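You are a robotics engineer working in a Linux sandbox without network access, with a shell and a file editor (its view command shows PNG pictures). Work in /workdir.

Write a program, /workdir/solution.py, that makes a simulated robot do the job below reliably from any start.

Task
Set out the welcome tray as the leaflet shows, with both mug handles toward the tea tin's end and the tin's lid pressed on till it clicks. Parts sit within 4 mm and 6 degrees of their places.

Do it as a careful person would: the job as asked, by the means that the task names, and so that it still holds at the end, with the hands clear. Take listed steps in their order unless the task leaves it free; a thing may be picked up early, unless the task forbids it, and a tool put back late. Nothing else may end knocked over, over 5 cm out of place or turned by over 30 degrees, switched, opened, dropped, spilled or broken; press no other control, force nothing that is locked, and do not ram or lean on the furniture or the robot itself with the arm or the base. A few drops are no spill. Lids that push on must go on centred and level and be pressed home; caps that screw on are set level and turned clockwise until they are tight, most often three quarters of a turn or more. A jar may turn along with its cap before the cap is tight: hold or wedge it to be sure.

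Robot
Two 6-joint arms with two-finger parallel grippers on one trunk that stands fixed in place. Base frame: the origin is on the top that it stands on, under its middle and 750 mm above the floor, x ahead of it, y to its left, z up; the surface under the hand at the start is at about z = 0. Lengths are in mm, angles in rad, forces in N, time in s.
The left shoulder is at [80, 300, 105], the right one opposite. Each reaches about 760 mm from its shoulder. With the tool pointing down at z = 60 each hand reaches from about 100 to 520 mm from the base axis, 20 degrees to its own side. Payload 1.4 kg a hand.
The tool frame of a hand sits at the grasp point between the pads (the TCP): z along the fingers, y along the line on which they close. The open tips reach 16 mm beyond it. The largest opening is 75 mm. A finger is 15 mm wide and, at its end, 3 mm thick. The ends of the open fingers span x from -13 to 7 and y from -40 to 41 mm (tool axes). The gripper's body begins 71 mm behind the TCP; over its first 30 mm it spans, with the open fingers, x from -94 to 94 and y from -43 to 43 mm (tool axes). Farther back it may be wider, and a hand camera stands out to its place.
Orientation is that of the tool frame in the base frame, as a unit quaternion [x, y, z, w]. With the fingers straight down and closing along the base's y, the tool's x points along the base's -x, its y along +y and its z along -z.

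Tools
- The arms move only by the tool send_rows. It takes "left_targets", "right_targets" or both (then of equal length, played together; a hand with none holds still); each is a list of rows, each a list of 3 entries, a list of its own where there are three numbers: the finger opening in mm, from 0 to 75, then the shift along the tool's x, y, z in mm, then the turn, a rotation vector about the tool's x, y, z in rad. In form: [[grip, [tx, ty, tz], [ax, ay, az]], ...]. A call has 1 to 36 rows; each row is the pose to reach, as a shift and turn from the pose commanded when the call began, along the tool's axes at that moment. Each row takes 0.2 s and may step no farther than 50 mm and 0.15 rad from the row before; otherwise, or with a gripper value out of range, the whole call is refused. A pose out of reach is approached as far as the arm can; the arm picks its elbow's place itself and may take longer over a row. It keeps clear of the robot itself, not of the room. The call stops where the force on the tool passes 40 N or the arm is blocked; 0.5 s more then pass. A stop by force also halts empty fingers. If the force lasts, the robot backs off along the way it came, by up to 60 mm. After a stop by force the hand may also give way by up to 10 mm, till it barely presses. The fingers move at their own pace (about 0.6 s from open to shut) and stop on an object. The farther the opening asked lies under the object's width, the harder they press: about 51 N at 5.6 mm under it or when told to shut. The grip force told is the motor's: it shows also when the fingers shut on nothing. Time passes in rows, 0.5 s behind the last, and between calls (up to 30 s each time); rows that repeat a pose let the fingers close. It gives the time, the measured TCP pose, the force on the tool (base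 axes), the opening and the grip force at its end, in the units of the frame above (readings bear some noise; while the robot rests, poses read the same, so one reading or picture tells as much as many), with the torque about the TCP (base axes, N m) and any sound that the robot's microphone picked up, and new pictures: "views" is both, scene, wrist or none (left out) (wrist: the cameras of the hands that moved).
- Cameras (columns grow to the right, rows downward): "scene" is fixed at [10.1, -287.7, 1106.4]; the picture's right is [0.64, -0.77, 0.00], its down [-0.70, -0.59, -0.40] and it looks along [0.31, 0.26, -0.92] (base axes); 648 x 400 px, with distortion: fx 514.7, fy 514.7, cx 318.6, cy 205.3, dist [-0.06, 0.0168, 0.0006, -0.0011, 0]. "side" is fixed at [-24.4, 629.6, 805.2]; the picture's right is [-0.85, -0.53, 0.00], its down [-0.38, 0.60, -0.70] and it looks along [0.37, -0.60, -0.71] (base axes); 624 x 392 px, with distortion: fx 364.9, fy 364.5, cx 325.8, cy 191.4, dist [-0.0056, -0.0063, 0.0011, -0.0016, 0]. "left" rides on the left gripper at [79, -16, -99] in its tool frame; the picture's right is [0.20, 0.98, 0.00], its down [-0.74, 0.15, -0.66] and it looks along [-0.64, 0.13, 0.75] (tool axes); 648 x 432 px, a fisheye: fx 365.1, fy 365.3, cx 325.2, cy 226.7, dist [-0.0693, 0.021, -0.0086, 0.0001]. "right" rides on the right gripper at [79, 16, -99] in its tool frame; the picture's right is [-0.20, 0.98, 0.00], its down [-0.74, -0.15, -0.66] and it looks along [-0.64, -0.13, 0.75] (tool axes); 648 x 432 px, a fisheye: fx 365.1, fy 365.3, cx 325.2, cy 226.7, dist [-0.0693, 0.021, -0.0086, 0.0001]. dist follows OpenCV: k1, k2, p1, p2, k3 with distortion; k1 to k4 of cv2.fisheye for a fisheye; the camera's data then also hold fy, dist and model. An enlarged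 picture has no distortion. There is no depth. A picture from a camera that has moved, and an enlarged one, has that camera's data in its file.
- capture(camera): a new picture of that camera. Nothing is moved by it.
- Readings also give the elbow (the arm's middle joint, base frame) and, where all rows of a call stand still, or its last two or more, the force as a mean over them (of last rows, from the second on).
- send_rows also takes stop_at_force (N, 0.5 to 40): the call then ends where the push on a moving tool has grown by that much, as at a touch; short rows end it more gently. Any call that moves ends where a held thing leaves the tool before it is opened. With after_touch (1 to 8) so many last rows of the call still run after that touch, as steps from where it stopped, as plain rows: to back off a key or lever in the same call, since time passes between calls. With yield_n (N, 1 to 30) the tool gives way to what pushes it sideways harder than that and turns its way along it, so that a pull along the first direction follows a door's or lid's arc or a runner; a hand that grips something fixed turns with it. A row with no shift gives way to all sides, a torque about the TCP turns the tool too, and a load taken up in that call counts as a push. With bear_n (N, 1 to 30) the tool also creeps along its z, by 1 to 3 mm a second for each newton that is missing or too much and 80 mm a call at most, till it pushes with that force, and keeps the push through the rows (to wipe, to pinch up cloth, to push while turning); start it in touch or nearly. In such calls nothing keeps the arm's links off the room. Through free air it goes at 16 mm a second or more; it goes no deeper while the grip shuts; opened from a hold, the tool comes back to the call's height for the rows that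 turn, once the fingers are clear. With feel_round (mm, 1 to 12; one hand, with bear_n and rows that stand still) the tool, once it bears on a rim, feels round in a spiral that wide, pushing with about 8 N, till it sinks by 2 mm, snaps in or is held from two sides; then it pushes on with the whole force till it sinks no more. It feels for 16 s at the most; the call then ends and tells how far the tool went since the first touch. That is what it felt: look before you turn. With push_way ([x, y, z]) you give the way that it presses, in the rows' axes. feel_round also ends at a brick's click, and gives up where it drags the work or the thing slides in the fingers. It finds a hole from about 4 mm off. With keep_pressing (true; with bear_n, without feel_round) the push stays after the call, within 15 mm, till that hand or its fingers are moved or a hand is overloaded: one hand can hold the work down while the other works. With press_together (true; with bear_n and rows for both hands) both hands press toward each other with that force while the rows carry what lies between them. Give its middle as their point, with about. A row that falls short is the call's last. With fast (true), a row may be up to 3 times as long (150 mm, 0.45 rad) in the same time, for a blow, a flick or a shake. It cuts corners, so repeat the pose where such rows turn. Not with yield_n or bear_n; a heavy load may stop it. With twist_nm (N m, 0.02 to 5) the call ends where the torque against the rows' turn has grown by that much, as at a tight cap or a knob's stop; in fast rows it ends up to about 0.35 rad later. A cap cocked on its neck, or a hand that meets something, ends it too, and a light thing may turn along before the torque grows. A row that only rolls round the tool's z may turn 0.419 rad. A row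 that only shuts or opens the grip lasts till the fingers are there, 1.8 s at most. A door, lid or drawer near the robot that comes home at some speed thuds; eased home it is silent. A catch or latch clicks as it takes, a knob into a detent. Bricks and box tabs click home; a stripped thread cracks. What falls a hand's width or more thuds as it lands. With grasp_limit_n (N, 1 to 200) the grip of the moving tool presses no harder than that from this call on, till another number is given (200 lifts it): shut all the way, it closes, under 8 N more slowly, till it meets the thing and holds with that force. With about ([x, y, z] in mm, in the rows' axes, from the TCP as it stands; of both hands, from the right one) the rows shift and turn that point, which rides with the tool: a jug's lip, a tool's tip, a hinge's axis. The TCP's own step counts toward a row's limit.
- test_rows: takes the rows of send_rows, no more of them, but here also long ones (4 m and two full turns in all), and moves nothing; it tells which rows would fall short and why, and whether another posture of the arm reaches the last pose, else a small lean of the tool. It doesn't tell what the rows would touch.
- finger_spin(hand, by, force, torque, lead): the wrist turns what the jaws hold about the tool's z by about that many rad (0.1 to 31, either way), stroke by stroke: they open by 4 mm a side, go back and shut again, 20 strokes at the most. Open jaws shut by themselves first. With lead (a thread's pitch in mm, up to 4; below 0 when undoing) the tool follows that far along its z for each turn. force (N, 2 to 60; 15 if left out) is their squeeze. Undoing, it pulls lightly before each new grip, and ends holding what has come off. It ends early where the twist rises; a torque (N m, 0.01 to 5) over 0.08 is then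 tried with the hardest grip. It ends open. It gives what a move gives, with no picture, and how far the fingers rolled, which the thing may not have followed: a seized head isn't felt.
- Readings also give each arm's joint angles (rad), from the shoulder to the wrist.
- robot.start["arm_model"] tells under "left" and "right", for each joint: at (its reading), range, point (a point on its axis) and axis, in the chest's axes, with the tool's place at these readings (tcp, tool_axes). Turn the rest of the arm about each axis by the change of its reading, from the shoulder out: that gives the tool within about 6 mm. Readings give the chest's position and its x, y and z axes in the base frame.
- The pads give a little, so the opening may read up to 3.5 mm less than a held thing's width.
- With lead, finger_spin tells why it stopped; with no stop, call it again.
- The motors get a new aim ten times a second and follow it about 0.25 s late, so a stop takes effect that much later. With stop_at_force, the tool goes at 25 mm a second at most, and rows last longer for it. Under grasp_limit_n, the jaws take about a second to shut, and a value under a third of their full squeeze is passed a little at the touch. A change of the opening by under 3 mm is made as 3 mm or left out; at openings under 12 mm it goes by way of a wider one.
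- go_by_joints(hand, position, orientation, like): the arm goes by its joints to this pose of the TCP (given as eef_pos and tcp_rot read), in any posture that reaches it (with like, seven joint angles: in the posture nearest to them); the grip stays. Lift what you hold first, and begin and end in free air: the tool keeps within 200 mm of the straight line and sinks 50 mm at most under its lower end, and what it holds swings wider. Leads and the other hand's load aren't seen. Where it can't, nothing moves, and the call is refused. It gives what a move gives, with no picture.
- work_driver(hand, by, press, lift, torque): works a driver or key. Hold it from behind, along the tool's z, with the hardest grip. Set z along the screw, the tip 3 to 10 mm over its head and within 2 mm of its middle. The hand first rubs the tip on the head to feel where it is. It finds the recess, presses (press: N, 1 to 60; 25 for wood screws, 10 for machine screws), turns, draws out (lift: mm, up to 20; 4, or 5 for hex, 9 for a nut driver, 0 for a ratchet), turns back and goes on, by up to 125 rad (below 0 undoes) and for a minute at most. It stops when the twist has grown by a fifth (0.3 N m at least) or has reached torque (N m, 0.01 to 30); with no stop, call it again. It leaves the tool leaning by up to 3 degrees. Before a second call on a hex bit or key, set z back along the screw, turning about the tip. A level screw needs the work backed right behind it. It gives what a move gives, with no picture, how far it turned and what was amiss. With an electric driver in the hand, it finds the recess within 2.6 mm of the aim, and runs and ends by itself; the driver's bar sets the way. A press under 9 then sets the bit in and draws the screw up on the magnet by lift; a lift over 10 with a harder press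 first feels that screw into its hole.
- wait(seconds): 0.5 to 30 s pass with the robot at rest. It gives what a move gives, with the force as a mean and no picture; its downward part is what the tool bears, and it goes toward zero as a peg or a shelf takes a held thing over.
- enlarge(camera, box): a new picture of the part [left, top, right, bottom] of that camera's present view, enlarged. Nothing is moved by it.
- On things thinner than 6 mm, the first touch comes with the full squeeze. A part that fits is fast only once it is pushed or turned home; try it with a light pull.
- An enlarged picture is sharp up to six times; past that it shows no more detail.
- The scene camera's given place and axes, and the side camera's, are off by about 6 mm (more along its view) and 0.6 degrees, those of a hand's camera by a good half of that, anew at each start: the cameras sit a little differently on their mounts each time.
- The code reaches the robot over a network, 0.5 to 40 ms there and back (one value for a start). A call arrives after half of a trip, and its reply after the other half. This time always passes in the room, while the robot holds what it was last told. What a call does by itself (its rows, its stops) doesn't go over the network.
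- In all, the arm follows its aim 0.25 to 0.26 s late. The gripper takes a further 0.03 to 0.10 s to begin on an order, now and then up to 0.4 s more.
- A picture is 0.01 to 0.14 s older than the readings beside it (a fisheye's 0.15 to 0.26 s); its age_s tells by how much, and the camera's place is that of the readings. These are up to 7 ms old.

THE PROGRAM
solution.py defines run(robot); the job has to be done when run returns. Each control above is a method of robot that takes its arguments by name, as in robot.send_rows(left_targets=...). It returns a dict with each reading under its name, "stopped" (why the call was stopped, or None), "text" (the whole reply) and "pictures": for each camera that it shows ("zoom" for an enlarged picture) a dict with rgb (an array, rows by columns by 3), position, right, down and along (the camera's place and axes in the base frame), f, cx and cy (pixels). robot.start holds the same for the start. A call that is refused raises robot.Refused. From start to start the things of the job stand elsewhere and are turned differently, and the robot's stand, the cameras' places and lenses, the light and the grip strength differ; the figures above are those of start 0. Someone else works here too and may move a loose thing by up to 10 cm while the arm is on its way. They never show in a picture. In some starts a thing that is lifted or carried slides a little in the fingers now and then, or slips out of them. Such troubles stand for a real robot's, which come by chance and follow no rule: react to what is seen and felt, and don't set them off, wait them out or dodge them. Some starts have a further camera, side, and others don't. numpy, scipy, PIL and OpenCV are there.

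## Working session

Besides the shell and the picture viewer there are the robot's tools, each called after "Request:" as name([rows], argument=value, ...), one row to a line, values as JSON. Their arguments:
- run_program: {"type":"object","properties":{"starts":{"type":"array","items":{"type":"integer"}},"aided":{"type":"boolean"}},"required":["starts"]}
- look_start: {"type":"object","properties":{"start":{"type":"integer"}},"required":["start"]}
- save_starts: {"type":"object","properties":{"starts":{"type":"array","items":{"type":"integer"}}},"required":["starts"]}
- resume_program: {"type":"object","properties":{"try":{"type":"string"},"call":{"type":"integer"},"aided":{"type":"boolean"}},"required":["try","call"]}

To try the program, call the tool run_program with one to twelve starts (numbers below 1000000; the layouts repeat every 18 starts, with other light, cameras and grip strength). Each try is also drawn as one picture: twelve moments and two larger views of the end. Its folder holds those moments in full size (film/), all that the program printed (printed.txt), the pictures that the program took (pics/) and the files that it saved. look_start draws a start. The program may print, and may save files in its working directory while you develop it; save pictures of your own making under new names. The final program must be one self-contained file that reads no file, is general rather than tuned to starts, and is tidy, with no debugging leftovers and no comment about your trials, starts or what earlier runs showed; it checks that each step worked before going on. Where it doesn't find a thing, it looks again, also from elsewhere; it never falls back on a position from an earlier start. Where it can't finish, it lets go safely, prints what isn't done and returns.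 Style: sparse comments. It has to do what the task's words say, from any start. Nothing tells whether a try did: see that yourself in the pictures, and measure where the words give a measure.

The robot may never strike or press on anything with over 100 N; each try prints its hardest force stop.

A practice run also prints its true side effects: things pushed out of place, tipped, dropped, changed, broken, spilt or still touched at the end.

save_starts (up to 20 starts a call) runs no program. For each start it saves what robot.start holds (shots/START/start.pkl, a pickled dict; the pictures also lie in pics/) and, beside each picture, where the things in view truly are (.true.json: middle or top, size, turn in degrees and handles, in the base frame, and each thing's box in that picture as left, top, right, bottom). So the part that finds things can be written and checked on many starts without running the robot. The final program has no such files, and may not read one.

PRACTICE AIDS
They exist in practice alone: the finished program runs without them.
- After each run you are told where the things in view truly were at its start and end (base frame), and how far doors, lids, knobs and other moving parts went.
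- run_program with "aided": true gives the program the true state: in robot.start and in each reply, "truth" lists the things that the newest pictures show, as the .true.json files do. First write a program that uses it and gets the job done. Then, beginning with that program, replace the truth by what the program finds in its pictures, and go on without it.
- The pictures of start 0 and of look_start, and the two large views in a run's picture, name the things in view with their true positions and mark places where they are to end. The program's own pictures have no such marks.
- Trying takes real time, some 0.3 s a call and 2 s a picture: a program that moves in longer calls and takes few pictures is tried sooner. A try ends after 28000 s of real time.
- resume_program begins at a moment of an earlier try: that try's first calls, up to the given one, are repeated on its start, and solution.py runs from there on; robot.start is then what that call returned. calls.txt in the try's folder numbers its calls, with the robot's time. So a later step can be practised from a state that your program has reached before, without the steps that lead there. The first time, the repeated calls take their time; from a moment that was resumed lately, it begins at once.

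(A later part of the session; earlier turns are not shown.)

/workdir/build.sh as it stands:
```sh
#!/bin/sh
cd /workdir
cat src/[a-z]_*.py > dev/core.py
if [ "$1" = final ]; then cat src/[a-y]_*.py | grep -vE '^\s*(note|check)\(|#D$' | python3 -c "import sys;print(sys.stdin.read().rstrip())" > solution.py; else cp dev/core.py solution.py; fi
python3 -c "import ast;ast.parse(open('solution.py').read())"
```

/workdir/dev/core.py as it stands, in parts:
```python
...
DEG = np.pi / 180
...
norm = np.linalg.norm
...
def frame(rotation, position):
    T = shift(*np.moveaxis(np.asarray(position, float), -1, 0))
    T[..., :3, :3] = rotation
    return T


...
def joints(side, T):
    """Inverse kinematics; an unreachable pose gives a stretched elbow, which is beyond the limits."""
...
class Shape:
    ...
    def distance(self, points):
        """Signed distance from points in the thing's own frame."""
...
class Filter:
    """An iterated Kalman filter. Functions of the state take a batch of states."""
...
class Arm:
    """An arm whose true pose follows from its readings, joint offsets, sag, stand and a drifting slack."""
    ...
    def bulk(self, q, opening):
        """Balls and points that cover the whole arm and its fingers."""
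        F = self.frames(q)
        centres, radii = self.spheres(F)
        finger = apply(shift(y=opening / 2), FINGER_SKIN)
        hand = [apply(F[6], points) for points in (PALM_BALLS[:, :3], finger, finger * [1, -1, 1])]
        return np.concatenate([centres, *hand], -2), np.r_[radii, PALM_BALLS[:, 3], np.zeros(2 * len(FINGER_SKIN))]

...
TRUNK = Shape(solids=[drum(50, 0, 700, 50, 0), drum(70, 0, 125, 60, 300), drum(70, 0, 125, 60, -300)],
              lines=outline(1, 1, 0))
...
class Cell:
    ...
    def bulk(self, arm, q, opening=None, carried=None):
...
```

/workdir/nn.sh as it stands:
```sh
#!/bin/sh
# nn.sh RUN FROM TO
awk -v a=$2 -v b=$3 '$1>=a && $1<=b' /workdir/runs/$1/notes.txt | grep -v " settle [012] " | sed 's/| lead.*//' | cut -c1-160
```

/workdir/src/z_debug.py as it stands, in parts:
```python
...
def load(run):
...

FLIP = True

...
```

View /workdir/runs/021_start56/film.png

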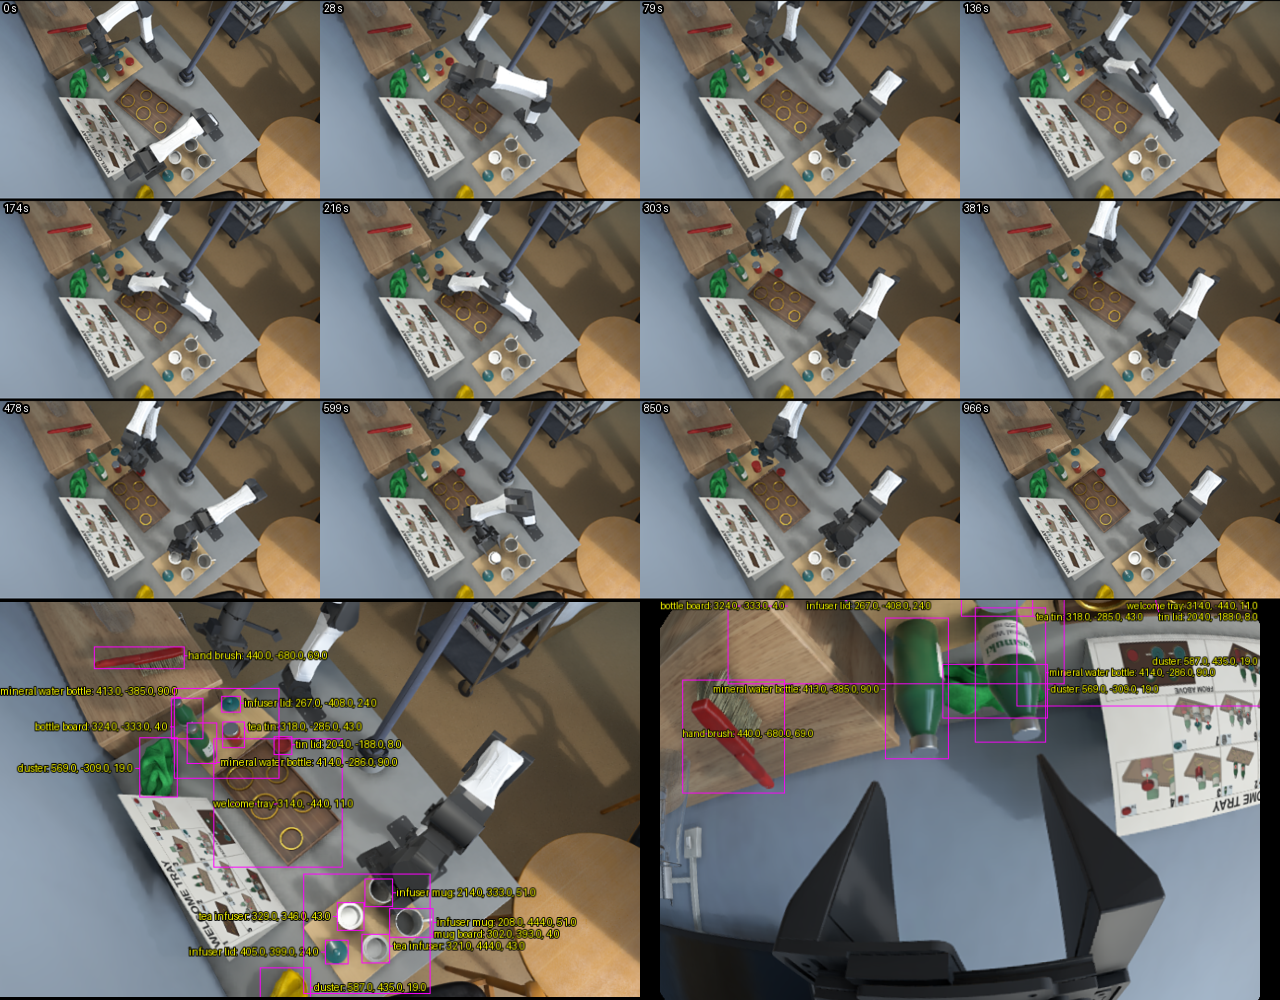

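```bash
cd /workdir && sed -n 104,194p runs/021_start56/notes.txt | grep -v " settle [012] " | grep -v "follow \(bottle\|tin 0\|infuser\|mug\)" | sed 's/| lead.*//' | cut -c1-150
```

```text
193 follow tin lid 0.74 57 1
193 hover tin lid true [185.0, -124.0, 39.0] 92 err [-7.9  3.9 -2.2] -0.6 | miss [-2.9 -0.1  9.8] 1.4 0.0 
193 TROUBLE the tin lid is not seen over its place
196 follow tin lid 0.75 57 1
197 lifted tin lid true [184.0, -124.0, 39.0] 91 err [-5.9  4.6 -1.8] -0.2 
199 TROUBLE something is in the way of the left hand
201 follow tin lid 0.72 57 1
202 lifted tin lid true [182.0, -108.0, 27.0] 87 err [-9.8  1.2  3.5] 0.6 
204 TROUBLE something is in the way of the left hand
216 found tin lid 0.77 False True [77. 71. 68. 64. 63. 33. 29. 17. 10.]
216 located tin lid true [219.0, -194.0, 8.0] 180 err [-5.7  3.5  0.2] -180.0
216 plan tin lid inf left direct [-56.7  86.6  13.8 117.4  42.3 -42.6] 0
216 TROUBLE no grip reaches the tin lid and its place
218 UNFLIP tin lid
226 found tin lid 0.77 False True [77. 69. 67. 66. 66. 64. 38. 37. 21. 20.]
226 located tin lid true [219.0, -194.0, 8.0] 180 err [-7.   4.5  0.4] -180.0
226 plan tin lid 14.5 right direct [ 15.8 -16.2 144.5  53.4  -4.3 103.9] 5
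231 follow tin lid 0.7 166 2
231 UNSEEN infuser lid true [270.0, -404.0, 24.0] 0 err [-22.8  33.7   0.3] 0.2
234 follow tin lid 0.72 115 1
234 approach tin lid true [219.0, -194.0, 8.0] 180 err [-6.3  4.9  0.7] -180.0 
236 TROUBLE something is in the way of the right hand
238 plan tin lid 14.1 right direct [ 24.4 -11.8 139.1  56.5   5.6  97.6] 6
243 follow tin lid 0.69 148 2
247 follow tin lid 0.68 105 1
247 approach tin lid true [219.0, -194.0, 8.0] 180 err [-6.5  4.6  0.8] -180.0 
254 settle 5 2.1 0.4
256 follow tin lid 0.67 103 1
256 approach tin lid true [219.0, -194.0, 8.0] 180 err [-6.6  4.6  0.7] -179.9 
261 STOP/SOUND stopped in row 2 (right hand): the force on the tool passed its limit at 41 N (the readings are from after the stop); the commanded pos
261 TROUBLE stopped in row 2 (right hand): the force on the tool passed its limit at 41 N (the readings are from after the stop); the commanded pose i
263 plan tin lid 14.3 right direct [ 31.6 -13.8 140.1  48.9 -12.3 -59.5] 7
268 follow tin lid 0.59 118 2
273 follow tin lid 0.66 82 1
273 approach tin lid true [219.0, -194.0, 8.0] 180 err [-5.8  3.8  1. ] -179.9 
275 TROUBLE something is in the way of the right hand
277 plan tin lid 14.8 right direct [ 22.6 -17.7 143.3  47.8 -22.6 -67.2] 8
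282 follow tin lid 0.66 142 2
288 settle 5 0.6 0.4
290 follow tin lid 0.62 77 1
290 approach tin lid true [219.0, -194.0, 8.0] 180 err [-6.3  4.2  0.5] -179.9 
292 TROUBLE something is in the way of the right hand
294 plan tin lid 16.8 right direct [ 13.7 -18.8 146.   47.3 -33.4 -75.5] 9
299 follow tin lid 0.67 134 2
299 UNSEEN infuser lid true [270.0, -404.0, 24.0] 0 err [-7.9  6.2 -0. ] 0.7
304 follow tin lid 0.64 68 1
304 approach tin lid true [219.0, -194.0, 8.0] 180 err [-6.3  4.1  0.2] -179.9 
311 settle 5 5.4 1.4
313 follow tin lid 0.6 62 1
313 approach tin lid true [219.0, -194.0, 8.0] 180 err [-6.6  3.9 -0. ] -179.8 
319 settle 5 3.3 0.7
320 width tin lid 61.0
320 TROUBLE the right hand has not closed on the tin lid alone
322 plan tin lid 17.8 right direct [  6.4 -15.5 147.3  50.  -14.3  94.8] 4
328 follow tin lid 0.65 150 2
328 UNSEEN infuser lid true [267.0, -408.0, 24.0] 0 err [-4.9 10.1 -0.1] 0.7
328 plan tin lid 15.6 right direct [ 41.9 -10.1 137.7  52.   -3.2 -49.8] 6
329 TROUBLE the right arm falls short
329 plan tin lid 15.6 right direct [ 42.1  -9.8 137.7  51.9  -3.1 -49.6] 6
330 TROUBLE the right arm falls short
330 FLIP infuser 16.196143658802338
```

```bash
cd /workdir && for s in 60 63; do echo == $s; grep "plan\|TROUBLE\|FLIP\|located" runs/021_start$s/notes.txt | cut -c1-130; done
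```

```text
== 60
45 FLIP tin lid 29.381393685516088
45 plan tin lid 9.2 right direct [ 36.9 -29.5 155.5  24.   34.4  42.2] 10
81 plan tin lid 20.3 right direct [ 45.1  25.3 111.9  72.6  29.9 -34.9] 13
128 TROUBLE the right arm falls short
130 UNFLIP tin lid
138 located tin lid true [278.0, -228.0, 16.0] 180 err [-5.  -3.9 -0.1] -179.9
138 FLIP infuser 9.340240677130453
138 plan infuser 3.1 right direct [ 57.4  48.6  67.2   0.6 -15.6  -7.8] 11
177 plan infuser 6.7 left direct [-83.9 -41.7 159.   19.4 -26.5 -25.6] 18
188 TROUBLE the left arm falls short
192 UNFLIP infuser
199 located infuser true [163.0, 78.0, 30.0] 84 err [-5.8 -4.5  1.3] 0.3
199 plan infuser 6.1 right direct [ 54.   22.3 101.8  55.5 -19.1  94.7] 11
241 FLIP tin 11.88553367009969
241 plan tin 3.2 right direct [ 12.1 -23.  153.5  -3.9   9.7   6.6] 11
277 plan tin 9.0 right direct [-88.3  10.6 136.   66.3 -26.5  36.7] 18
320 UNFLIP tin
328 located tin true [367.0, -258.0, 43.0] 180 err [-5.6 -3.2  1.5] -0.3
328 plan tin 21.2 right [ 184.7 -375.2   26. ] [  7.1 -20.  149.    2.3  -1.4  -2. ] 18
386 plan tin 3.4 right direct [-93.4  14.6 136.2  67.2 -28.6  33. ] 10
396 TROUBLE the right arm falls short
398 plan tin 6.1 right direct [-91.2   2.7 140.4  64.3 -23.2  39.6] 11
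409 TROUBLE the right arm falls short
411 plan tin 6.3 right direct [-94.9  13.3 137.6  66.9 -27.2  32.2] 10
420 TROUBLE the right arm falls short
422 plan tin 9.0 right direct [-91.1   2.6 140.5  64.2 -23.2  39.7] 11
433 TROUBLE the right arm falls short
435 plan tin 9.3 right direct [-95.   13.4 137.6  66.9 -27.3  32.2] 10
445 TROUBLE the right arm falls short
447 plan tin 12.0 right direct [-91.    2.6 140.4  64.3 -23.1  39.6] 11
456 TROUBLE the right arm falls short
== 63
45 FLIP tin lid 33.59333126455749
45 plan tin lid 10.1 right direct [ 31.2 -42.7 160.2  26.6  29.   40.1] 10
81 plan tin lid 22.5 right [ 254.7 -254.7   35.2] [ 53.2 -14.3 148.1  50.2  31.2 -76.9] 11
119 UNFLIP tin lid
127 located tin lid true [265.0, -267.0, 36.0] 90 err [-3.5  0.7 -1.4] -0.4
127 plan tin lid 26.5 right [ 265.3 -265.3   35.2] [-15.8  21.7 112.5  72.5 -23.2  25.3] 11
165 plan tin lid 9.9 right direct [ 64.8   5.8 148.4  50.7  46.6 -54. ] 9
213 FLIP infuser 15.693009560758991
213 plan infuser 7.3 left direct [ -1.6 -29.4 158.8 -13.5 -14.9  -8.8] 11
251 plan infuser 7.6 left direct [-27.5 -35.8 155.9  32.9  40.3  50.1] 18
291 UNFLIP infuser
299 located infuser true [382.0, 329.0, 43.0] 180 err [-4.   1.5 -0.9] -0.4
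299 plan infuser 21.5 left [125.8 120.   27. ] [-13.7   9.6 113.4  55.5 -50.7 -89.5] 17
339 TROUBLE stopped in row 2 (left hand): the force on the tool passed its limit at 45 N (the readings are from after the stop); t
373 TROUBLE the infuser is not seen over its place
412 TROUBLE the infuser is not seen over its place
417 TROUBLE the left arm falls short
418 TROUBLE the left arm falls short
437 located infuser true [172.0, 113.0, 30.0] 83 err [-4.   1.2  3.1] 0.6
437 plan infuser 6.4 right direct [ 57.2  41.3  69.6  69.  -21.4  68.6] 11
481 FLIP tin 12.888797105098412
481 plan tin 2.7 right direct [ 20.1 -33.  157.3  -1.1  -9.8  -2.6] 11
521 plan tin 10.2 left direct [-56.5  51.7  56.   34.6  17.6  27.7] 19
567 UNFLIP tin
575 located tin true [329.0, -180.0, 43.0] 180 err [-3.7  0.8 -0. ] -0.6
575 plan tin 19.0 left [180. -45.  26.] [ -46.    52.1   60.2   55.    38.9 -111.6] 20
617 plan tin 8.0 right direct [ 43.2 -30.2 154.2  20.5 -33.6 -28.7] 1
```

```bash
cd /workdir && grep -h "reach\|short" runs/021_start60/calls.txt | head -5; cat dev/t26.py; sed -n 1,142p src/z_debug.py
```

```text
from t10 import *
start,L,ST=load(sys.argv[1]);C={}
for i,(n,k,o) in enumerate(L[:int(sys.argv[3])]):
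    if n!='send_rows': continue
    s='left' if 'left_targets' in k else 'right';side=1 if s=='left' else -1
    P=lambda o:frame(Rotation.from_quat(o[s+'_tcp_rot']).as_matrix(),o[s+'_eef_pos'])
    r=k[s+'_targets'][-1];C[s]=C.get(s,P(start))@screw(np.r_[r[1],r[2]])
    if i>=int(sys.argv[2]): print(i,s,len(k[s+'_targets']),'pos',o[s+'_eef_pos'],'q',(joints(side,P(o))/DEG).round(1),'lead',((joints(side,C[s])-joints(side,P(o)))*1000).round(),'F',o[s+'_contact_force'],o['stopped'],o.get('heard'))
import pickle as _pk, time as _tm, traceback as _tb
np.set_printoptions(precision=1, suppress=True, linewidth=200)
_run = run
LOG = []
NOTES = []
_NAME = {'tray': 'welcome tray', 'leaflet': 'tray leaflet', 'bottle': 'mineral water bottle', 'tin': 'tea tin', 'tin lid': 'tin lid',
         'mug': 'infuser mug', 'infuser': 'tea infuser', 'infuser lid': 'infuser lid', 'board': 'board'}
TRUTH = []


def note(*a):
    NOTES.append(f'{len(LOG)} ' + ' '.join(map(str, a)))


def _err(t):
    c = apply(t.pose(), np.array([15, 0, 42.5])) if t.kind == 'mug' else t.middle()
    L = [x for x in TRUTH if x['name'].endswith(_NAME[t.kind]) and 'centre' in x]
    if not L:
        return 'at', c
    x = min(L, key=lambda x: norm(c - x['centre']))
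    return 'true', x['centre'], x['tilt'], 'err', c - x['centre'], round((heading(t.pose()) / DEG - x['yaw'] + 180) % 360 - 180 if t.kind in ('mug', 'tray') else lean(t.pose()) / DEG - x['tilt'], 1)


def check(what, t, arm=None, place=None):
    out = [what, t.kind, *_err(t)] if t.known else [what, t.kind, 'MISSING']
    if place is not None:
        T = inverse(place.pose()) @ t.pose()
        out += ['| miss', t.pose()[:3, 3] - place.pose()[:3, 3], round(lean(T) / DEG, 1), round(place.miss(t)[3] / DEG, 1)]
        if place.host is not None:
            out += ['| host', *_err(place.host)[-2:]]
    if arm is not None:
        out += ['| lead', arm.lead * 1000]
    note(*out)


STATES = {}
_view_init, _look, _overlook = View.__init__, Cell.look, Cell.overlook


def _vi(s, picture, camera, postures):
    _view_init(s, picture, camera, postures)
    s.index = len(LOG) - 1


def _vset(s, d):
    _view_init(s, list(LOG[d['index']][2]['pictures'].values())[0], None, None)
    s.__dict__.update(d)


def shape_named(k):
    return OPEN_JAWS if k == 'jaws' else SHAPES[k]


def grip_named(k, i):
    return GRIPS[k][i]


def _snap(f):
    def g(s, *a):
        views = f(s, *a)
        s.all_views = getattr(s, 'all_views', []) + views if s.floor > 100 else []
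        r, s.robot = s.robot, None
        if RECORD:
            _pk.dump((len(LOG), _pk.dumps((s, views))), RECORD)
        s.robot = r
        return views
    return g


RECORD = False
View.__init__, View.__setstate__, Cell.look, Cell.overlook = _vi, _vset, _snap(_look), _snap(_overlook)
View.__getstate__ = lambda s: {k: v for k, v in s.__dict__.items() if k in ('camera', 'postures', 'frozen', 'index')}
Shape.__reduce__ = lambda s: (shape_named, (next((k for k, v in SHAPES.items() if v is s), 'jaws'),))
Grip.__reduce__ = lambda s: (grip_named, next((k, v.index(s)) for k, v in GRIPS.items() if s in v))


def _register():
    import sys, types
    if __name__ != 'core':
        m = types.ModuleType('core')
        m.__dict__.update(globals())
        sys.modules['core'] = m
        for v in list(globals().values()):
            if getattr(v, '__module__', None) == __name__ and isinstance(v, (type, types.FunctionType)):
                v.__module__ = 'core'


def load(run):
    f, log, states = open(f'/workdir/runs/{run}/log.pkl', 'rb'), [], {}
    start = _pk.load(f)
    if isinstance(start, tuple):
        return start
    while True:
        try:
            x = _pk.load(f)
        except Exception:
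            return start, log, states
        log.append(x) if len(x) == 3 else states.update([x])


def state(run, call):
    start, LOG[:], states = load(run)
    del LOG[call:]
    for _, _, out in LOG:
        _truth(out)
    return _pk.loads(states[call])


def _truth(out):
    for t in out.get('truth') or []:
        if 'centre' in t:
            TRUTH[:] = [x for x in TRUTH if not (x['name'] == t['name'] and 'centre' in x and norm(np.subtract(x['centre'], t['centre'])) < 30)] + [t]


INJECT = 0
_DROPS, _drive, _travel = [], Cell.drive, Cell.travel


def _dropping_travel(s, arm, goal):
    s.travelling = True
    try:
        _travel(s, arm, goal)
    finally:
        s.travelling = False


def _dropping_drive(s, arm, path, force=None):
    if arm.held is not None and getattr(s, 'travelling', False) and len(path) > 10 and s.things.index(arm.held) in _DROPS:
        _DROPS.remove(s.things.index(arm.held))
        k = 2 + int((len(path) - 7) * rng.random() ** 1.3)
        _drive(s, arm, path[:k])
        note('INJECT', arm.held.kind, k, len(path), arm.held.pose()[:3, 3], round(lean(arm.held.pose()) / DEG))
        print('drop', arm.held.kind, arm.held.pose()[:3, 3].round())
        arm.grip = arm.hold.opening
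        _drive(s, arm, path[k:k + 3])
        s.set_grip(arm, 0)
        raise Trouble('injected')
    _drive(s, arm, path, force)


Cell.drive, Cell.travel = _dropping_drive, _dropping_travel
```

```bash
cd /workdir && cat > dev/t38.py <<'E'
from t10 import *
for run,calls in (('021_start60',(128,188,396,409,420)),('021_start63',(339,417,418)),('021_start56',(329,))):
    start,L,ST=load(run)
    for c in calls:
        for i in (c-1,):
            n,k,o=L[i]
            t=o['text']
            s='left' if 'left_targets' in k else 'right'
            print(run,i,n,len(k.get(s+'_targets',[])),np.round(np.array(o[s+'_joint angles'])/DEG),o[s+'_eef_pos'])
            import re
            print('   ',[x for x in t.split('\n') if 'short' in x or 'reach' in x or 'stopped' in x][0][:420])
E
python3 dev/t38.py
```

```text
021_start60 127 send_rows 10 [ 39. -47.   0. 161.  25. 120.  29.] [252.7, -227.8, 41.5]
    right hand out of reach, approached as far as the arm can: row 6 (row 6: the arm would meet the robot's body; short by 5.0 mm and 0.0 rad)
021_start60 187 send_rows 2 [ 85. -41.   0. 155.  28. 109.  27.] [114.1, 94.6, 47.2]
    left hand out of reach, approached as far as the arm can: row 1 (row 1: the arm would meet the robot's body; short by 11.0 mm and 0.052 rad)
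021_start60 395 send_rows 12 [-100.   13.    0.  130.   77.   65.   28.] [128.1, -420.0, 63.1]
    right hand out of reach, approached as far as the arm can: row 4 (row 4: the arm would meet the robot's body; short by 5.0 mm and 0.0 rad)
021_start60 408 send_rows 12 [-95.   2.   0. 133.  74.  69.  36.] [134.6, -413.8, 63.3]
    right hand out of reach, approached as far as the arm can: row 5 (row 5: the arm would meet the robot's body; short by 7.0 mm and 0.0 rad)
021_start60 419 send_rows 12 [-100.   13.    0.  129.   77.   65.   28.] [127.6, -421.4, 62.1]
    right hand out of reach, approached as far as the arm can: row 4 (row 4: the arm would meet the robot's body; short by 7.0 mm and 0.0 rad)
021_start63 338 send_rows 3 [114.   1.   0. 147.  50. 134. -57.] [138.1, 125.3, 40.8]
    stopped in row 2 (left hand): the force on the tool passed its limit at 45 N (the readings are from after the stop); the commanded pose is now the measured one
021_start63 416 send_rows 13 [113.  -1.   0. 147.  54. 133. -57.] [141.5, 132.4, 47.8]
    left hand out of reach, approached as far as the arm can: row 4 (row 4: the arm would meet the robot's body; short by 7.0 mm and 0.07 rad)
021_start63 417 send_rows 3 [113.  -1.   0. 147.  54. 133. -57.] [141.6, 132.4, 47.6]
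    left hand out of reach, approached as far as the arm can: row 1 (row 1: the arm would meet the robot's body; short by 5.0 mm and 0.0 rad)
021_start56 328 send_rows 34 [ 27. -17.   0. 133.  64.  86.  -3.] [185.2, -227.3, 63.1]
    right hand out of reach, approached as far as the arm can: row 23 (row 23: the arm would meet the robot's body; short by 3.0 mm and 0.087 rad)
```

```bash
cd /workdir && cat > dev/t38.py <<'E'
from t10 import *
import glob,re
def parts(s,o):
    side=1 if s=='left' else -1
    q=joints(side,frame(Rotation.from_quat(o[s+'_tcp_rot']).as_matrix(),o[s+'_eef_pos']))
    a=A[s]; p,r=a.bulk(q[None],o[s+'_width'])
    f=norm(p[:,13:,None]-p[:,None,1:4],axis=-1).min(2)-r[13:]-35
    d=TRUNK.distance(p[:,3:])-r[3:]
    return d.min().round(),d.argmin()+3,p[0,d.argmin()+3].round(),f.min().round(),f.argmin()+13
for run,calls in (('021_start60',(128,188,396,409,420)),('021_start63',(339,417,418)),('021_start56',(329,))):
    start,L,ST=load(run)
    K=Filter();A={s:Arm(s,K,start) for s in ('left','right')}
    for c in calls:
        n,k,o=L[c-1]
        s='left' if 'left_targets' in k else 'right'
        print(run,c,parts(s,o))
# lowest gaps that passed
for run in sorted(glob.glob('runs/02[01]*/log.pkl')):
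    run=run.split('/')[1]
    start,L,ST=load(run)
    K=Filter();A={s:Arm(s,K,start) for s in ('left','right')}
    rows=[]
    for n,k,o in L:
        if n=='send_rows' and 'reach' not in o['text']:
            s='left' if 'left_targets' in k else 'right'
            rows.append(parts(s,o))
    print(run,min(rows,key=lambda r:r[0]),min(rows,key=lambda r:r[3])[3:])
E
python3 dev/t38.py
```

```text
021_start60 128 (np.float64(21.0), np.int64(18), array([ 120., -207.,   46.]), np.float64(77.0), np.int64(20))
021_start60 188 (np.float64(13.0), np.int64(21), array([ 84.,  74., 161.]), np.float64(91.0), np.int64(20))
021_start60 396 (np.float64(27.0), np.int64(115), array([ 106., -386.,   67.]), np.float64(55.0), np.int64(121))
021_start60 409 (np.float64(20.0), np.int64(122), array([  78., -388.,  109.]), np.float64(53.0), np.int64(121))
021_start60 420 (np.float64(28.0), np.int64(115), array([ 105., -387.,   66.]), np.float64(57.0), np.int64(121))
021_start63 339 (np.float64(21.0), np.int64(28), array([39., 88., 64.]), np.float64(81.0), np.int64(33))
021_start63 417 (np.float64(25.0), np.int64(28), array([43., 93., 70.]), np.float64(74.0), np.int64(33))
021_start63 418 (np.float64(25.0), np.int64(28), array([44., 93., 70.]), np.float64(74.0), np.int64(33))
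021_start56 329 (np.float64(23.0), np.int64(18), array([ 110., -260.,  167.]), np.float64(8.0), np.int64(18))
020_start38 (np.float64(12.0), np.int64(5), array([141.,  47., 320.]), np.float64(281.0), np.int64(20)) (np.float64(35.0), np.int64(18))
020_start40 (np.float64(37.0), np.int64(21), array([111.,  85., 281.]), np.float64(93.0), np.int64(18)) (np.float64(59.0), np.int64(18))
020_start42 (np.float64(24.0), np.int64(21), array([135.,  35., 313.]), np.float64(112.0), np.int64(18)) (np.float64(54.0), np.int64(18))
020_start43 (np.float64(15.0), np.int64(18), array([125., 320., 159.]), np.float64(25.0), np.int64(18)) (np.float64(24.0), np.int64(18))
020_start45 (np.float64(23.0), np.int64(18), array([ 146., -232.,  139.]), np.float64(62.0), np.int64(18)) (np.float64(42.0), np.int64(18))
020_start46 (np.float64(23.0), np.int64(18), array([ 106., -197.,  125.]), np.float64(70.0), np.int64(18)) (np.float64(61.0), np.int64(18))
020_start47 (np.float64(20.0), np.int64(18), array([139.,   4., 198.]), np.float64(193.0), np.int64(18)) (np.float64(28.0), np.int64(18))
020_start48 (np.float64(24.0), np.int64(18), array([ 163., -259.,  138.]), np.float64(57.0), np.int64(18)) (np.float64(57.0), np.int64(18))
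021_start56 (np.float64(15.0), np.int64(6), array([153.,  19., 312.]), np.float64(278.0), np.int64(20)) (np.float64(32.0), np.int64(18))
021_start60 (np.float64(12.0), np.int64(21), array([ 84.,  73., 163.]), np.float64(92.0), np.int64(20)) (np.float64(42.0), np.int64(18))
021_start61 (np.float64(18.0), np.int64(6), array([155.,  28., 322.]), np.float64(276.0), np.int64(20)) (np.float64(52.0), np.int64(18))
021_start63 (np.float64(1.0), np.int64(18), array([ 142., -262.,   84.]), np.float64(78.0), np.int64(18)) (np.float64(44.0), np.int64(18))
021_start64 (np.float64(13.0), np.int64(112), array([103.,  34., 321.]), np.float64(181.0), np.int64(36)) (np.float64(20.0), np.int64(18))
021_start65 (np.float64(12.0), np.int64(18), array([129.,  15., 311.]), np.float64(178.0), np.int64(36)) (np.float64(37.0), np.int64(18))
```

```bash
cd /workdir && python3 -c "
from PIL import Image
im=Image.open('runs/021_start56/film/06_303s.png');print(im.size)
im=im.crop((200,0,560,300)).resize((1080,900),Image.LANCZOS);im.save('v/a.png')"
```

```text
(640, 400)
```

View /workdir/v/a.png

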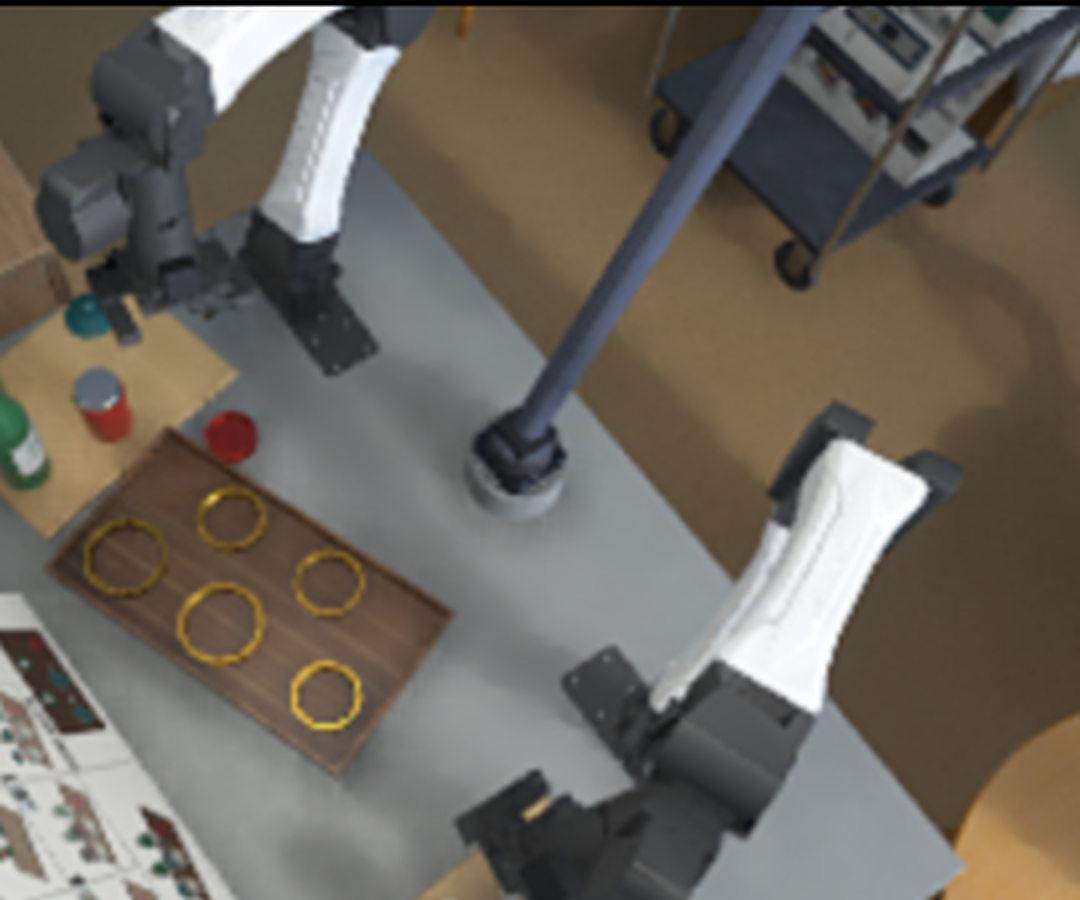

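```bash
cd /workdir && for f in runs/0{09,10,11,12,13,14,15,16,17,19,20}_*/notes.txt; do [ -f $f ] && grep -H "TROUBLE.*\(slips\|left the\|leaves\|not in the\|no longer\|lost\)" $f | grep -v INJECT | cut -c6-170; done; ls runs | cut -c1-3 | uniq -c | tr '\n' ' '
```

```text
013_start4/notes.txt:370 TROUBLE the left arm was stopped: stopped in row 7 (left hand): the held thing left the tool; the commanded pose is now the measured one
016_start10/notes.txt:261 TROUBLE stopped in row 11 (left hand): the held thing left the tool; the commanded pose is now the measured one
017_start27/notes.txt:569 TROUBLE stopped in row 4 (left hand): the held thing left the tool; the commanded pose is now the measured one
020_start42/notes.txt:407 TROUBLE stopped in row 7 (left hand): the held thing left the tool; the commanded pose is now the measured one
      1 002       1 004       2 005       1 006       1 007       1 008       1 009       1 010       1 011       3 012       6 013      12 014       8 015       8 016       8 017       8 018       8 019       8 020       6 021 
```

```bash
cd /workdir && grep -H "left the tool" runs/01[2-7]*/printed.txt runs/019*/printed.txt runs/020*/printed.txt | cut -c1-120; for p in 013_start4:370 016_start10:261 017_start27:569 020_start42:407; do r=${p%:*}; c=${p#*:}; echo == $r; ./nn.sh $r $((c-8)) $((c+25)) | grep -v follow | cut -c1-120 | head -9; done
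```

```text
runs/013_start4/printed.txt:the left arm was stopped: stopped in row 7 (left hand): the held thing left the tool; the co
runs/016_start10/printed.txt:stopped in row 11 (left hand): the held thing left the tool; the commanded pose is now the 
runs/017_start18/printed.txt:stopped in row 8 (right hand): the held thing left the tool; the commanded pose is now the 
runs/017_start27/printed.txt:stopped in row 4 (left hand): the held thing left the tool; the commanded pose is now the m
runs/020_start42/printed.txt:stopped in row 7 (left hand): the held thing left the tool; the commanded pose is now the m
== 013_start4
363 width infuser 52.8
369 lifted infuser true [371.0, 503.0, 66.0] 0 err [ 3.3 13.  -1. ] 0.9 
370 STOP/SOUND stopped in row 7 (left hand): the held thing left the tool; the commanded pose is now the measured one No
370 TROUBLE the left arm was stopped: stopped in row 7 (left hand): the held thing left the tool; the commanded pose is 
378 located infuser true [377.0, 451.0, 43.0] 0 err [ 6.1 14.6 -7.2] 1.6
378 plan infuser 3.0 left direct [ 25.3  11.2 101.2  49.6  -2.9  -3.4] 3
385 approach infuser true [377.0, 451.0, 43.0] 0 err [ 3.7 13.3 -1.9] 0.3 
388 approach infuser true [377.0, 451.0, 43.0] 0 err [ 3.6 13.2 -2. ] 0.4 
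389 width infuser 51.7
== 016_start10
253 width mug 67.0
260 lifted mug true [213.0, 358.0, 76.0] 0 err [-2.3 -3.7  0.8] -0.4 
261 STOP/SOUND stopped in row 11 (left hand): the held thing left the tool; the commanded pose is now the measured one N
261 TROUBLE stopped in row 11 (left hand): the held thing left the tool; the commanded pose is now the measured one
270 found mug 0.61 False [61. 48. 47.]
270 located mug true [218.0, 255.0, 34.0] 69 err [-3.  -4.3  1.2] 0.3
270 plan mug 3.3 left direct [-51.9  -1.8 129.4  64.9 -16.7  40. ] 10
279 approach mug true [218.0, 255.0, 34.0] 69 err [-3.3 -4.4  0.9] 0.6 
282 approach mug true [218.0, 255.0, 34.0] 69 err [-3.3 -4.3  1. ] 0.5 
== 017_start27
561 width infuser lid 16.3
568 lifted infuser lid true [461.0, 380.0, 46.0] 1 err [ 1.3 -6.7 -0.5] -0.6 
568 route left 10 [60. 60.]
569 STOP/SOUND stopped in row 4 (left hand): the held thing left the tool; the commanded pose is now the measured one No
569 TROUBLE stopped in row 4 (left hand): the held thing left the tool; the commanded pose is now the measured one
578 found infuser lid 0.77 False True [77. 71. 69. 68. 66. 64. 20. 18.  9.]
578 located infuser lid true [461.0, 369.0, 24.0] 0 err [ 1.6 -6.7 -1. ] 0.0
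578 plan infuser lid 0.0 left direct [10.  26.9 89.9 48.2  0.2 -0.8] 4
586 approach infuser lid true [461.0, 369.0, 24.0] 0 err [ 1.1 -6.5 -1. ] 0.1 
== 020_start42
399 width infuser 51.8
406 lifted infuser true [378.0, 386.0, 69.0] 0 err [-5.2 -6.5  0.7] 0.4 
407 STOP/SOUND stopped in row 7 (left hand): the held thing left the tool; the commanded pose is now the measured one No
407 TROUBLE stopped in row 7 (left hand): the held thing left the tool; the commanded pose is now the measured one
416 found infuser 0.67 False True [67. 63. 55. 41. 27.]
416 located infuser true [382.0, 330.0, 43.0] 0 err [-4.4 -5.9 -1.1] 0.0
416 plan infuser 3.2 left direct [  5.7  -5.3 118.6  38.    1.6   6.8] 7
421 GONE infuser MISSING
429 found infuser 0.72 False True [72. 68. 44. 35.]
```

```bash
cd /workdir && for f in runs/01[4-79]*/notes.txt runs/020*/notes.txt; do r=$(echo $f | cut -d/ -f2); g=$(grep "GONE\|tray has moved\|does not stay" $f | awk '{printf "%s:%s%s ", $1,$3,($4=="lid"?"-lid":"")}'); [ -n "$g" ] && echo $r $g; done
```

```text
014_start16 362:infuser
015_start17 196:tin-lid
015_start9 231:infuser-lid
016_start11 185:tin-lid
016_start14 242:infuser 325:infuser
016_start2 507:infuser-lid
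017_start25 103:the 128:infuser-lid 128:mug 128:mug 141:infuser
020_start40 502:infuser-lid
020_start42 421:infuser
020_start45 431:infuser-lid
020_start46 433:infuser-lid
020_start47 148:tin
```

```bash
cd /workdir && ./nn.sh 017_start25 88 142 | cut -c1-140 | head -60; cat runs/017_start25/printed.txt | head
```

```text
88 follow bottle 0.47 120 1
88 approach bottle true [396.0, -133.0, 27.0] 90 err [ -3.2 -14.1   2.8] 1.2 
89 width bottle 57.6
95 follow bottle 0.49 138 2
95 follow tray 0.26 1454 2
103 found tray 0.41 False False [41. 40.]
103 located tray true [282.0, -16.0, 21.0] 7 err [  2.2 -18.5  -7.8] -1.6
103 TROUBLE the tray has moved
107 follow bottle 0.5 135 2
107 follow tray 0.37 1323 2
108 follow tin 0.46 103 3
108 follow tin lid 0.0 0 3
108 UNSEEN tin lid true [277.0, -339.0, 16.0] 0 err [ -1.7 -14.7  -0.3] 0.0
108 lifted bottle true [391.0, -133.0, 49.0] 90 err [ -3.  -14.1   2.3] 0.3 
109 STOP/SOUND stopped in row 34 (right hand): the arm was blocked (hand on something outside); the commanded pose is now the measured one N
109 TROUBLE stopped in row 34 (right hand): the arm was blocked (hand on something outside); the commanded pose is now the measured one
111 follow bottle 0.15 107 1
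112 lifted bottle true [331.0, 0.0, 69.0] 73 err [ -6.1 -13.3   3.9] -59.8 
117 follow bottle 0.19 91 1
117 hover bottle true [360.0, 198.0, 98.0] 55 err [ -1.8 -17.5   0.6] -54.7 | miss [-1.6  0.1 16.6] 0.3 0.0 
121 follow bottle 0.19 92 1
121 hover bottle true [361.0, 199.0, 102.0] 55 err [ -2.1 -17.8   1. ] -54.9 | miss [-1.2  1.1 21. ] 0.1 0.0 
123 follow bottle 0.19 91 1
123 hover bottle true [361.0, 199.0, 102.0] 55 err [ -2.1 -17.8   1. ] -54.9 | miss [-1.2  1.1 21. ] 0.1 0.0 
125 follow bottle 0.18 91 1
125 hover bottle true [361.0, 199.0, 102.0] 55 err [ -2.1 -17.8   1. ] -54.9 | miss [-1.2  1.1 21. ] 0.1 0.0 
125 TROUBLE the bottle is not seen over its place
127 follow bottle 0.18 91 1
128 follow infuser lid 0.24 52 2
128 GONE infuser lid MISSING
128 follow mug 0.28 317 2
128 GONE mug MISSING
128 follow mug 0.13 312 2
128 GONE mug MISSING
128 follow infuser 0.29 102 2
128 UNSEEN infuser true [329.0, 288.0, 43.0] 0 err [  2.4 -15.   -0.2] 0.1
128 follow infuser 0.36 198 2
128 UNSEEN infuser true [324.0, 388.0, 43.0] 0 err [  3.4 -14.9  -0.4] 0.1
128 lifted bottle true [361.0, 199.0, 102.0] 55 err [ -2.1 -17.8   1.1] -54.9 
132 follow bottle 0.22 91 1
132 hover bottle true [159.0, 176.0, 100.0] 55 err [ -0.  -15.6   4.1] -54.8 | miss [-1.1  0.7 22.1] 0.2 0.0 
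134 follow bottle 0.26 87 1
134 hover bottle true [159.0, 176.0, 100.0] 55 err [ -0.  -15.6   4.1] -54.8 | miss [-1.1  0.7 22.1] 0.2 0.0 
136 follow bottle 0.22 91 1
136 hover bottle true [158.0, 176.0, 100.0] 55 err [  1.  -15.6   4.1] -54.8 | miss [-1.   0.6 22.1] 0.2 0.0 
138 follow bottle 0.22 91 1
138 hover bottle true [158.0, 176.0, 100.0] 55 err [  0.9 -15.6   4.1] -54.8 | miss [-1.1  0.6 22.1] 0.2 0.0 
138 TROUBLE the bottle is not seen over its place
140 follow bottle 0.22 93 1
141 follow infuser 0.15 319 2
141 GONE infuser MISSING
141 lifted bottle true [158.0, 176.0, 100.0] 55 err [  0.9 -15.5   4.1] -54.8 
drop bottle [ 408. -247.   75.]
injected
the tray has moved
stopped in row 34 (right hand): the arm was blocked (hand on something outside); the commanded pose is now the measured one
the bottle is not seen over its place
the bottle is not seen over its place
the bottle is not seen over its place
the bottle cannot be set down
the bottle does not get to its place
Not in place: bottle, bottle, tin, tin lid, infuser lid, infuser lid, mug, mug, infuser, infuser
```

```bash
cd /workdir && cat dev/t11.py dev/sub.py; sed -n 178,215p src/z_debug.py; ls runs/*/log.pkl | tr '\n' ' '; python3 -c "import pyflakes" ; python3 -c "import pycodestyle"
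```

```text
from rp import *
def world(s):
    r=R();r.start=pickle.load(open(f'shots/{s}/start.pkl','rb'));j=Job(r);j.floor=25;T=truth(s);used=[]
    for t in j.things:
        for x in T:
            if x['name'].endswith(NAME[t.kind]) and not any(norm(np.subtract(x['centre'],u))<3 for u in used):
                c=np.array(x['centre']);used.append(c);Rm=turn(Z,x['yaw']*DEG);mid=t.shape.middle*[0,0,1]
                if t.kind=='mug': mid=np.array([15,0,42.5])
                if t.kind=='tray': mid=np.array([0,0,11])
                if t.kind=='leaflet': Rm=turn(Z,(x['yaw']+90)*DEG)@turn(Y,-59*DEG);c=c-[22,0,0]
                elif x['tilt']>60: Rm=turn(Z,(90 if x['tilt']>85 else -90)*DEG)@turn(Y,x['tilt']*DEG)
                elif x['tilt']: Rm=turn(Z,-90*DEG)@turn(Y,x['tilt']*DEG)
                t.put(shift(*c)@Rm@shift(*-mid),doubt(0,0));break
    return j
if __name__=='__main__':
  for s in map(int,sys.argv[1:]):
    j=world(s);print('==',s,[t.kind for t in j.things if not t.known])
    for kind,places in j.steps():
        for p in places:
            t=j.choose(kind,p);t0=time.time()
            try: j.plan(t,p)
            except Trouble as e: print(e)
            t.put(p.pose(),doubt(0,0),p.host);j.done[t]=p
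            if kind=='tin lid':
                try: j.presser(t,p.pose()[:3,3]+[0,0,16])
                except Trouble as e: print(e)
    print('\n'.join(n[2:] for n in NOTES if 'presser' in n or float(n.split(' left')[0].split(' right')[0].split()[-1])>7));NOTES.clear()
def sub(path, a, b):
    path='/workdir/src/'+path
    s=open(path).read()
    assert s.count(a)==1, (path,a,s.count(a))
    open(path,'w').write(s.replace(a,b))


class _Rec:
    def __init__(s, r):
        s._r, s.start, s.Refused = r, r.start, r.Refused
        TRUTH[:] = r.start.get('truth', [])

    def __getattr__(s, name):
        def call(**k):
            out = getattr(s._r, name)(**k)
            LOG.append(None)
            _pk.dump((name, k, out), RECORD)
            _truth(out)
            if out.get('stopped') or out.get('heard'):
                note('STOP/SOUND', out['stopped'], out.get('heard'))
            return out
        return call


def run(robot):
    global RECORD
    RECORD = open('log.pkl', 'wb')
    _pk.dump(robot.start, RECORD)
    _register()
    _DROPS[:] = np.random.default_rng(int(robot.start['pictures']['scene']['rgb'].sum())).permutation(10)[:INJECT] + 4
    t0 = _tm.process_time()
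    try:
        _run(_Rec(robot))
    except Exception:
        print(_tb.format_exc()[-700:])
    print('cpu', round(_tm.process_time() - t0), 'calls', len(LOG), 'MB', __import__('resource').getrusage(0).ru_maxrss // 1024)
    open('notes.txt', 'w').write('\n'.join(NOTES) + '\n')
    RECORD.close()
runs/005_start24/log.pkl runs/005_start6/log.pkl runs/006_start6/log.pkl runs/007_start6/log.pkl runs/008_start8/log.pkl runs/009_start6/log.pkl runs/019_start36/log.pkl runs/019_start37/log.pkl runs/019_start39/log.pkl runs/019_start41/log.pkl runs/019_start44/log.pkl runs/019_start51/log.pkl runs/019_start53/log.pkl runs/019_start55/log.pkl runs/020_start38/log.pkl runs/020_start40/log.pkl runs/020_start42/log.pkl runs/020_start43/log.pkl runs/020_start45/log.pkl runs/020_start46/log.pkl runs/020_start47/log.pkl runs/020_start48/log.pkl runs/021_start56/log.pkl runs/021_start60/log.pkl runs/021_start61/log.pkl runs/021_start63/log.pkl runs/021_start64/log.pkl runs/021_start65/log.pkl Traceback (most recent call last):
  File "<string>", line 1, in <module>
    import pyflakes
ModuleNotFoundError: No module named 'pyflakes'
Traceback (most recent call last):
  File "<string>", line 1, in <module>
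    import pycodestyle
ModuleNotFoundError: No module named 'pycodestyle'
```

```bash
cd /workdir && rm -f runs/00*/log.pkl && cp -r src src_021 && sed -i 's/^FLIP = True/FLIP = False/' src/z_debug.py && ./build.sh && (timeout 500 python3 dev/t11.py $(seq 0 17) > /tmp/before.txt 2>&1; grep -c . /tmp/before.txt; grep -v presser /tmp/before.txt | cut -c1-100)
```

```text
54
== 0 []
plan bottle 7.7 right direct [-44.4  33.7  82.2  63.4 -20.2  41.1] 11
plan tin lid 7.1 right direct [ -6.8  -0.5 126.2  38.6  -1.5  -5.6] 7
== 1 []
plan bottle 21.1 right direct [ 36.   45.2  66.8  65.9  23.4 -51.9] 20
plan tin lid 7.1 right direct [  6.4 -15.3 138.9  40.9   2.2   8.1] 7
== 2 []
plan tin lid 9.1 left direct [-72.7  49.2  63.7  21.3   8.    8. ] 10
== 3 []
plan bottle 20.1 right direct [ 33.   28.2 101.4  37.9  36.4 -54.2] 12
== 4 ['leaflet']
== 5 []
plan bottle 8.7 right direct [-39.2  42.9  67.7  63.2 -23.3  45.9] 11
plan tin lid 7.1 right direct [ -8.6 -13.5 137.6  40.3   1.9   7.1] 7
== 6 []
== 7 []
plan tin lid 7.1 right direct [-10.1 -12.8 137.1  40.1   1.3   4.7] 7
== 8 []
plan bottle 23.6 right direct [ 36.7  40.1  83.4  42.2  40.  -50.5] 12
plan tin lid 7.2 right direct [ -4.5 -15.6 139.1  41.3   3.8  14.1] 7
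== 9 ['leaflet']
plan tin lid 7.1 right direct [ 12.6 -15.3 138.9  41.1   3.3  12.2] 7
== 10 []
plan tin lid 7.3 right direct [ 28.4 -22.2 143.4  44.9   6.9  26.6] 7
== 11 []
plan tin lid 7.1 right direct [-49.9  -7.1 132.5  39.   -1.5  -5.7] 7
== 12 []
plan tin lid 7.1 right direct [ 14.1 -11.  135.7  39.9  -2.8 -10.6] 7
== 13 []
plan tin lid 7.6 left direct [-71.8  46.4  60.5  48.    7.7  16.6] 8
== 14 []
== 15 []
plan bottle 8.6 right direct [-39.3  42.5  68.4  63.  -23.3  45.8] 11
== 16 ['leaflet']
== 17 ['leaflet']
plan bottle 7.6 right direct [-32.2  40.6  70.8  63.4 -19.7  54.1] 11
```

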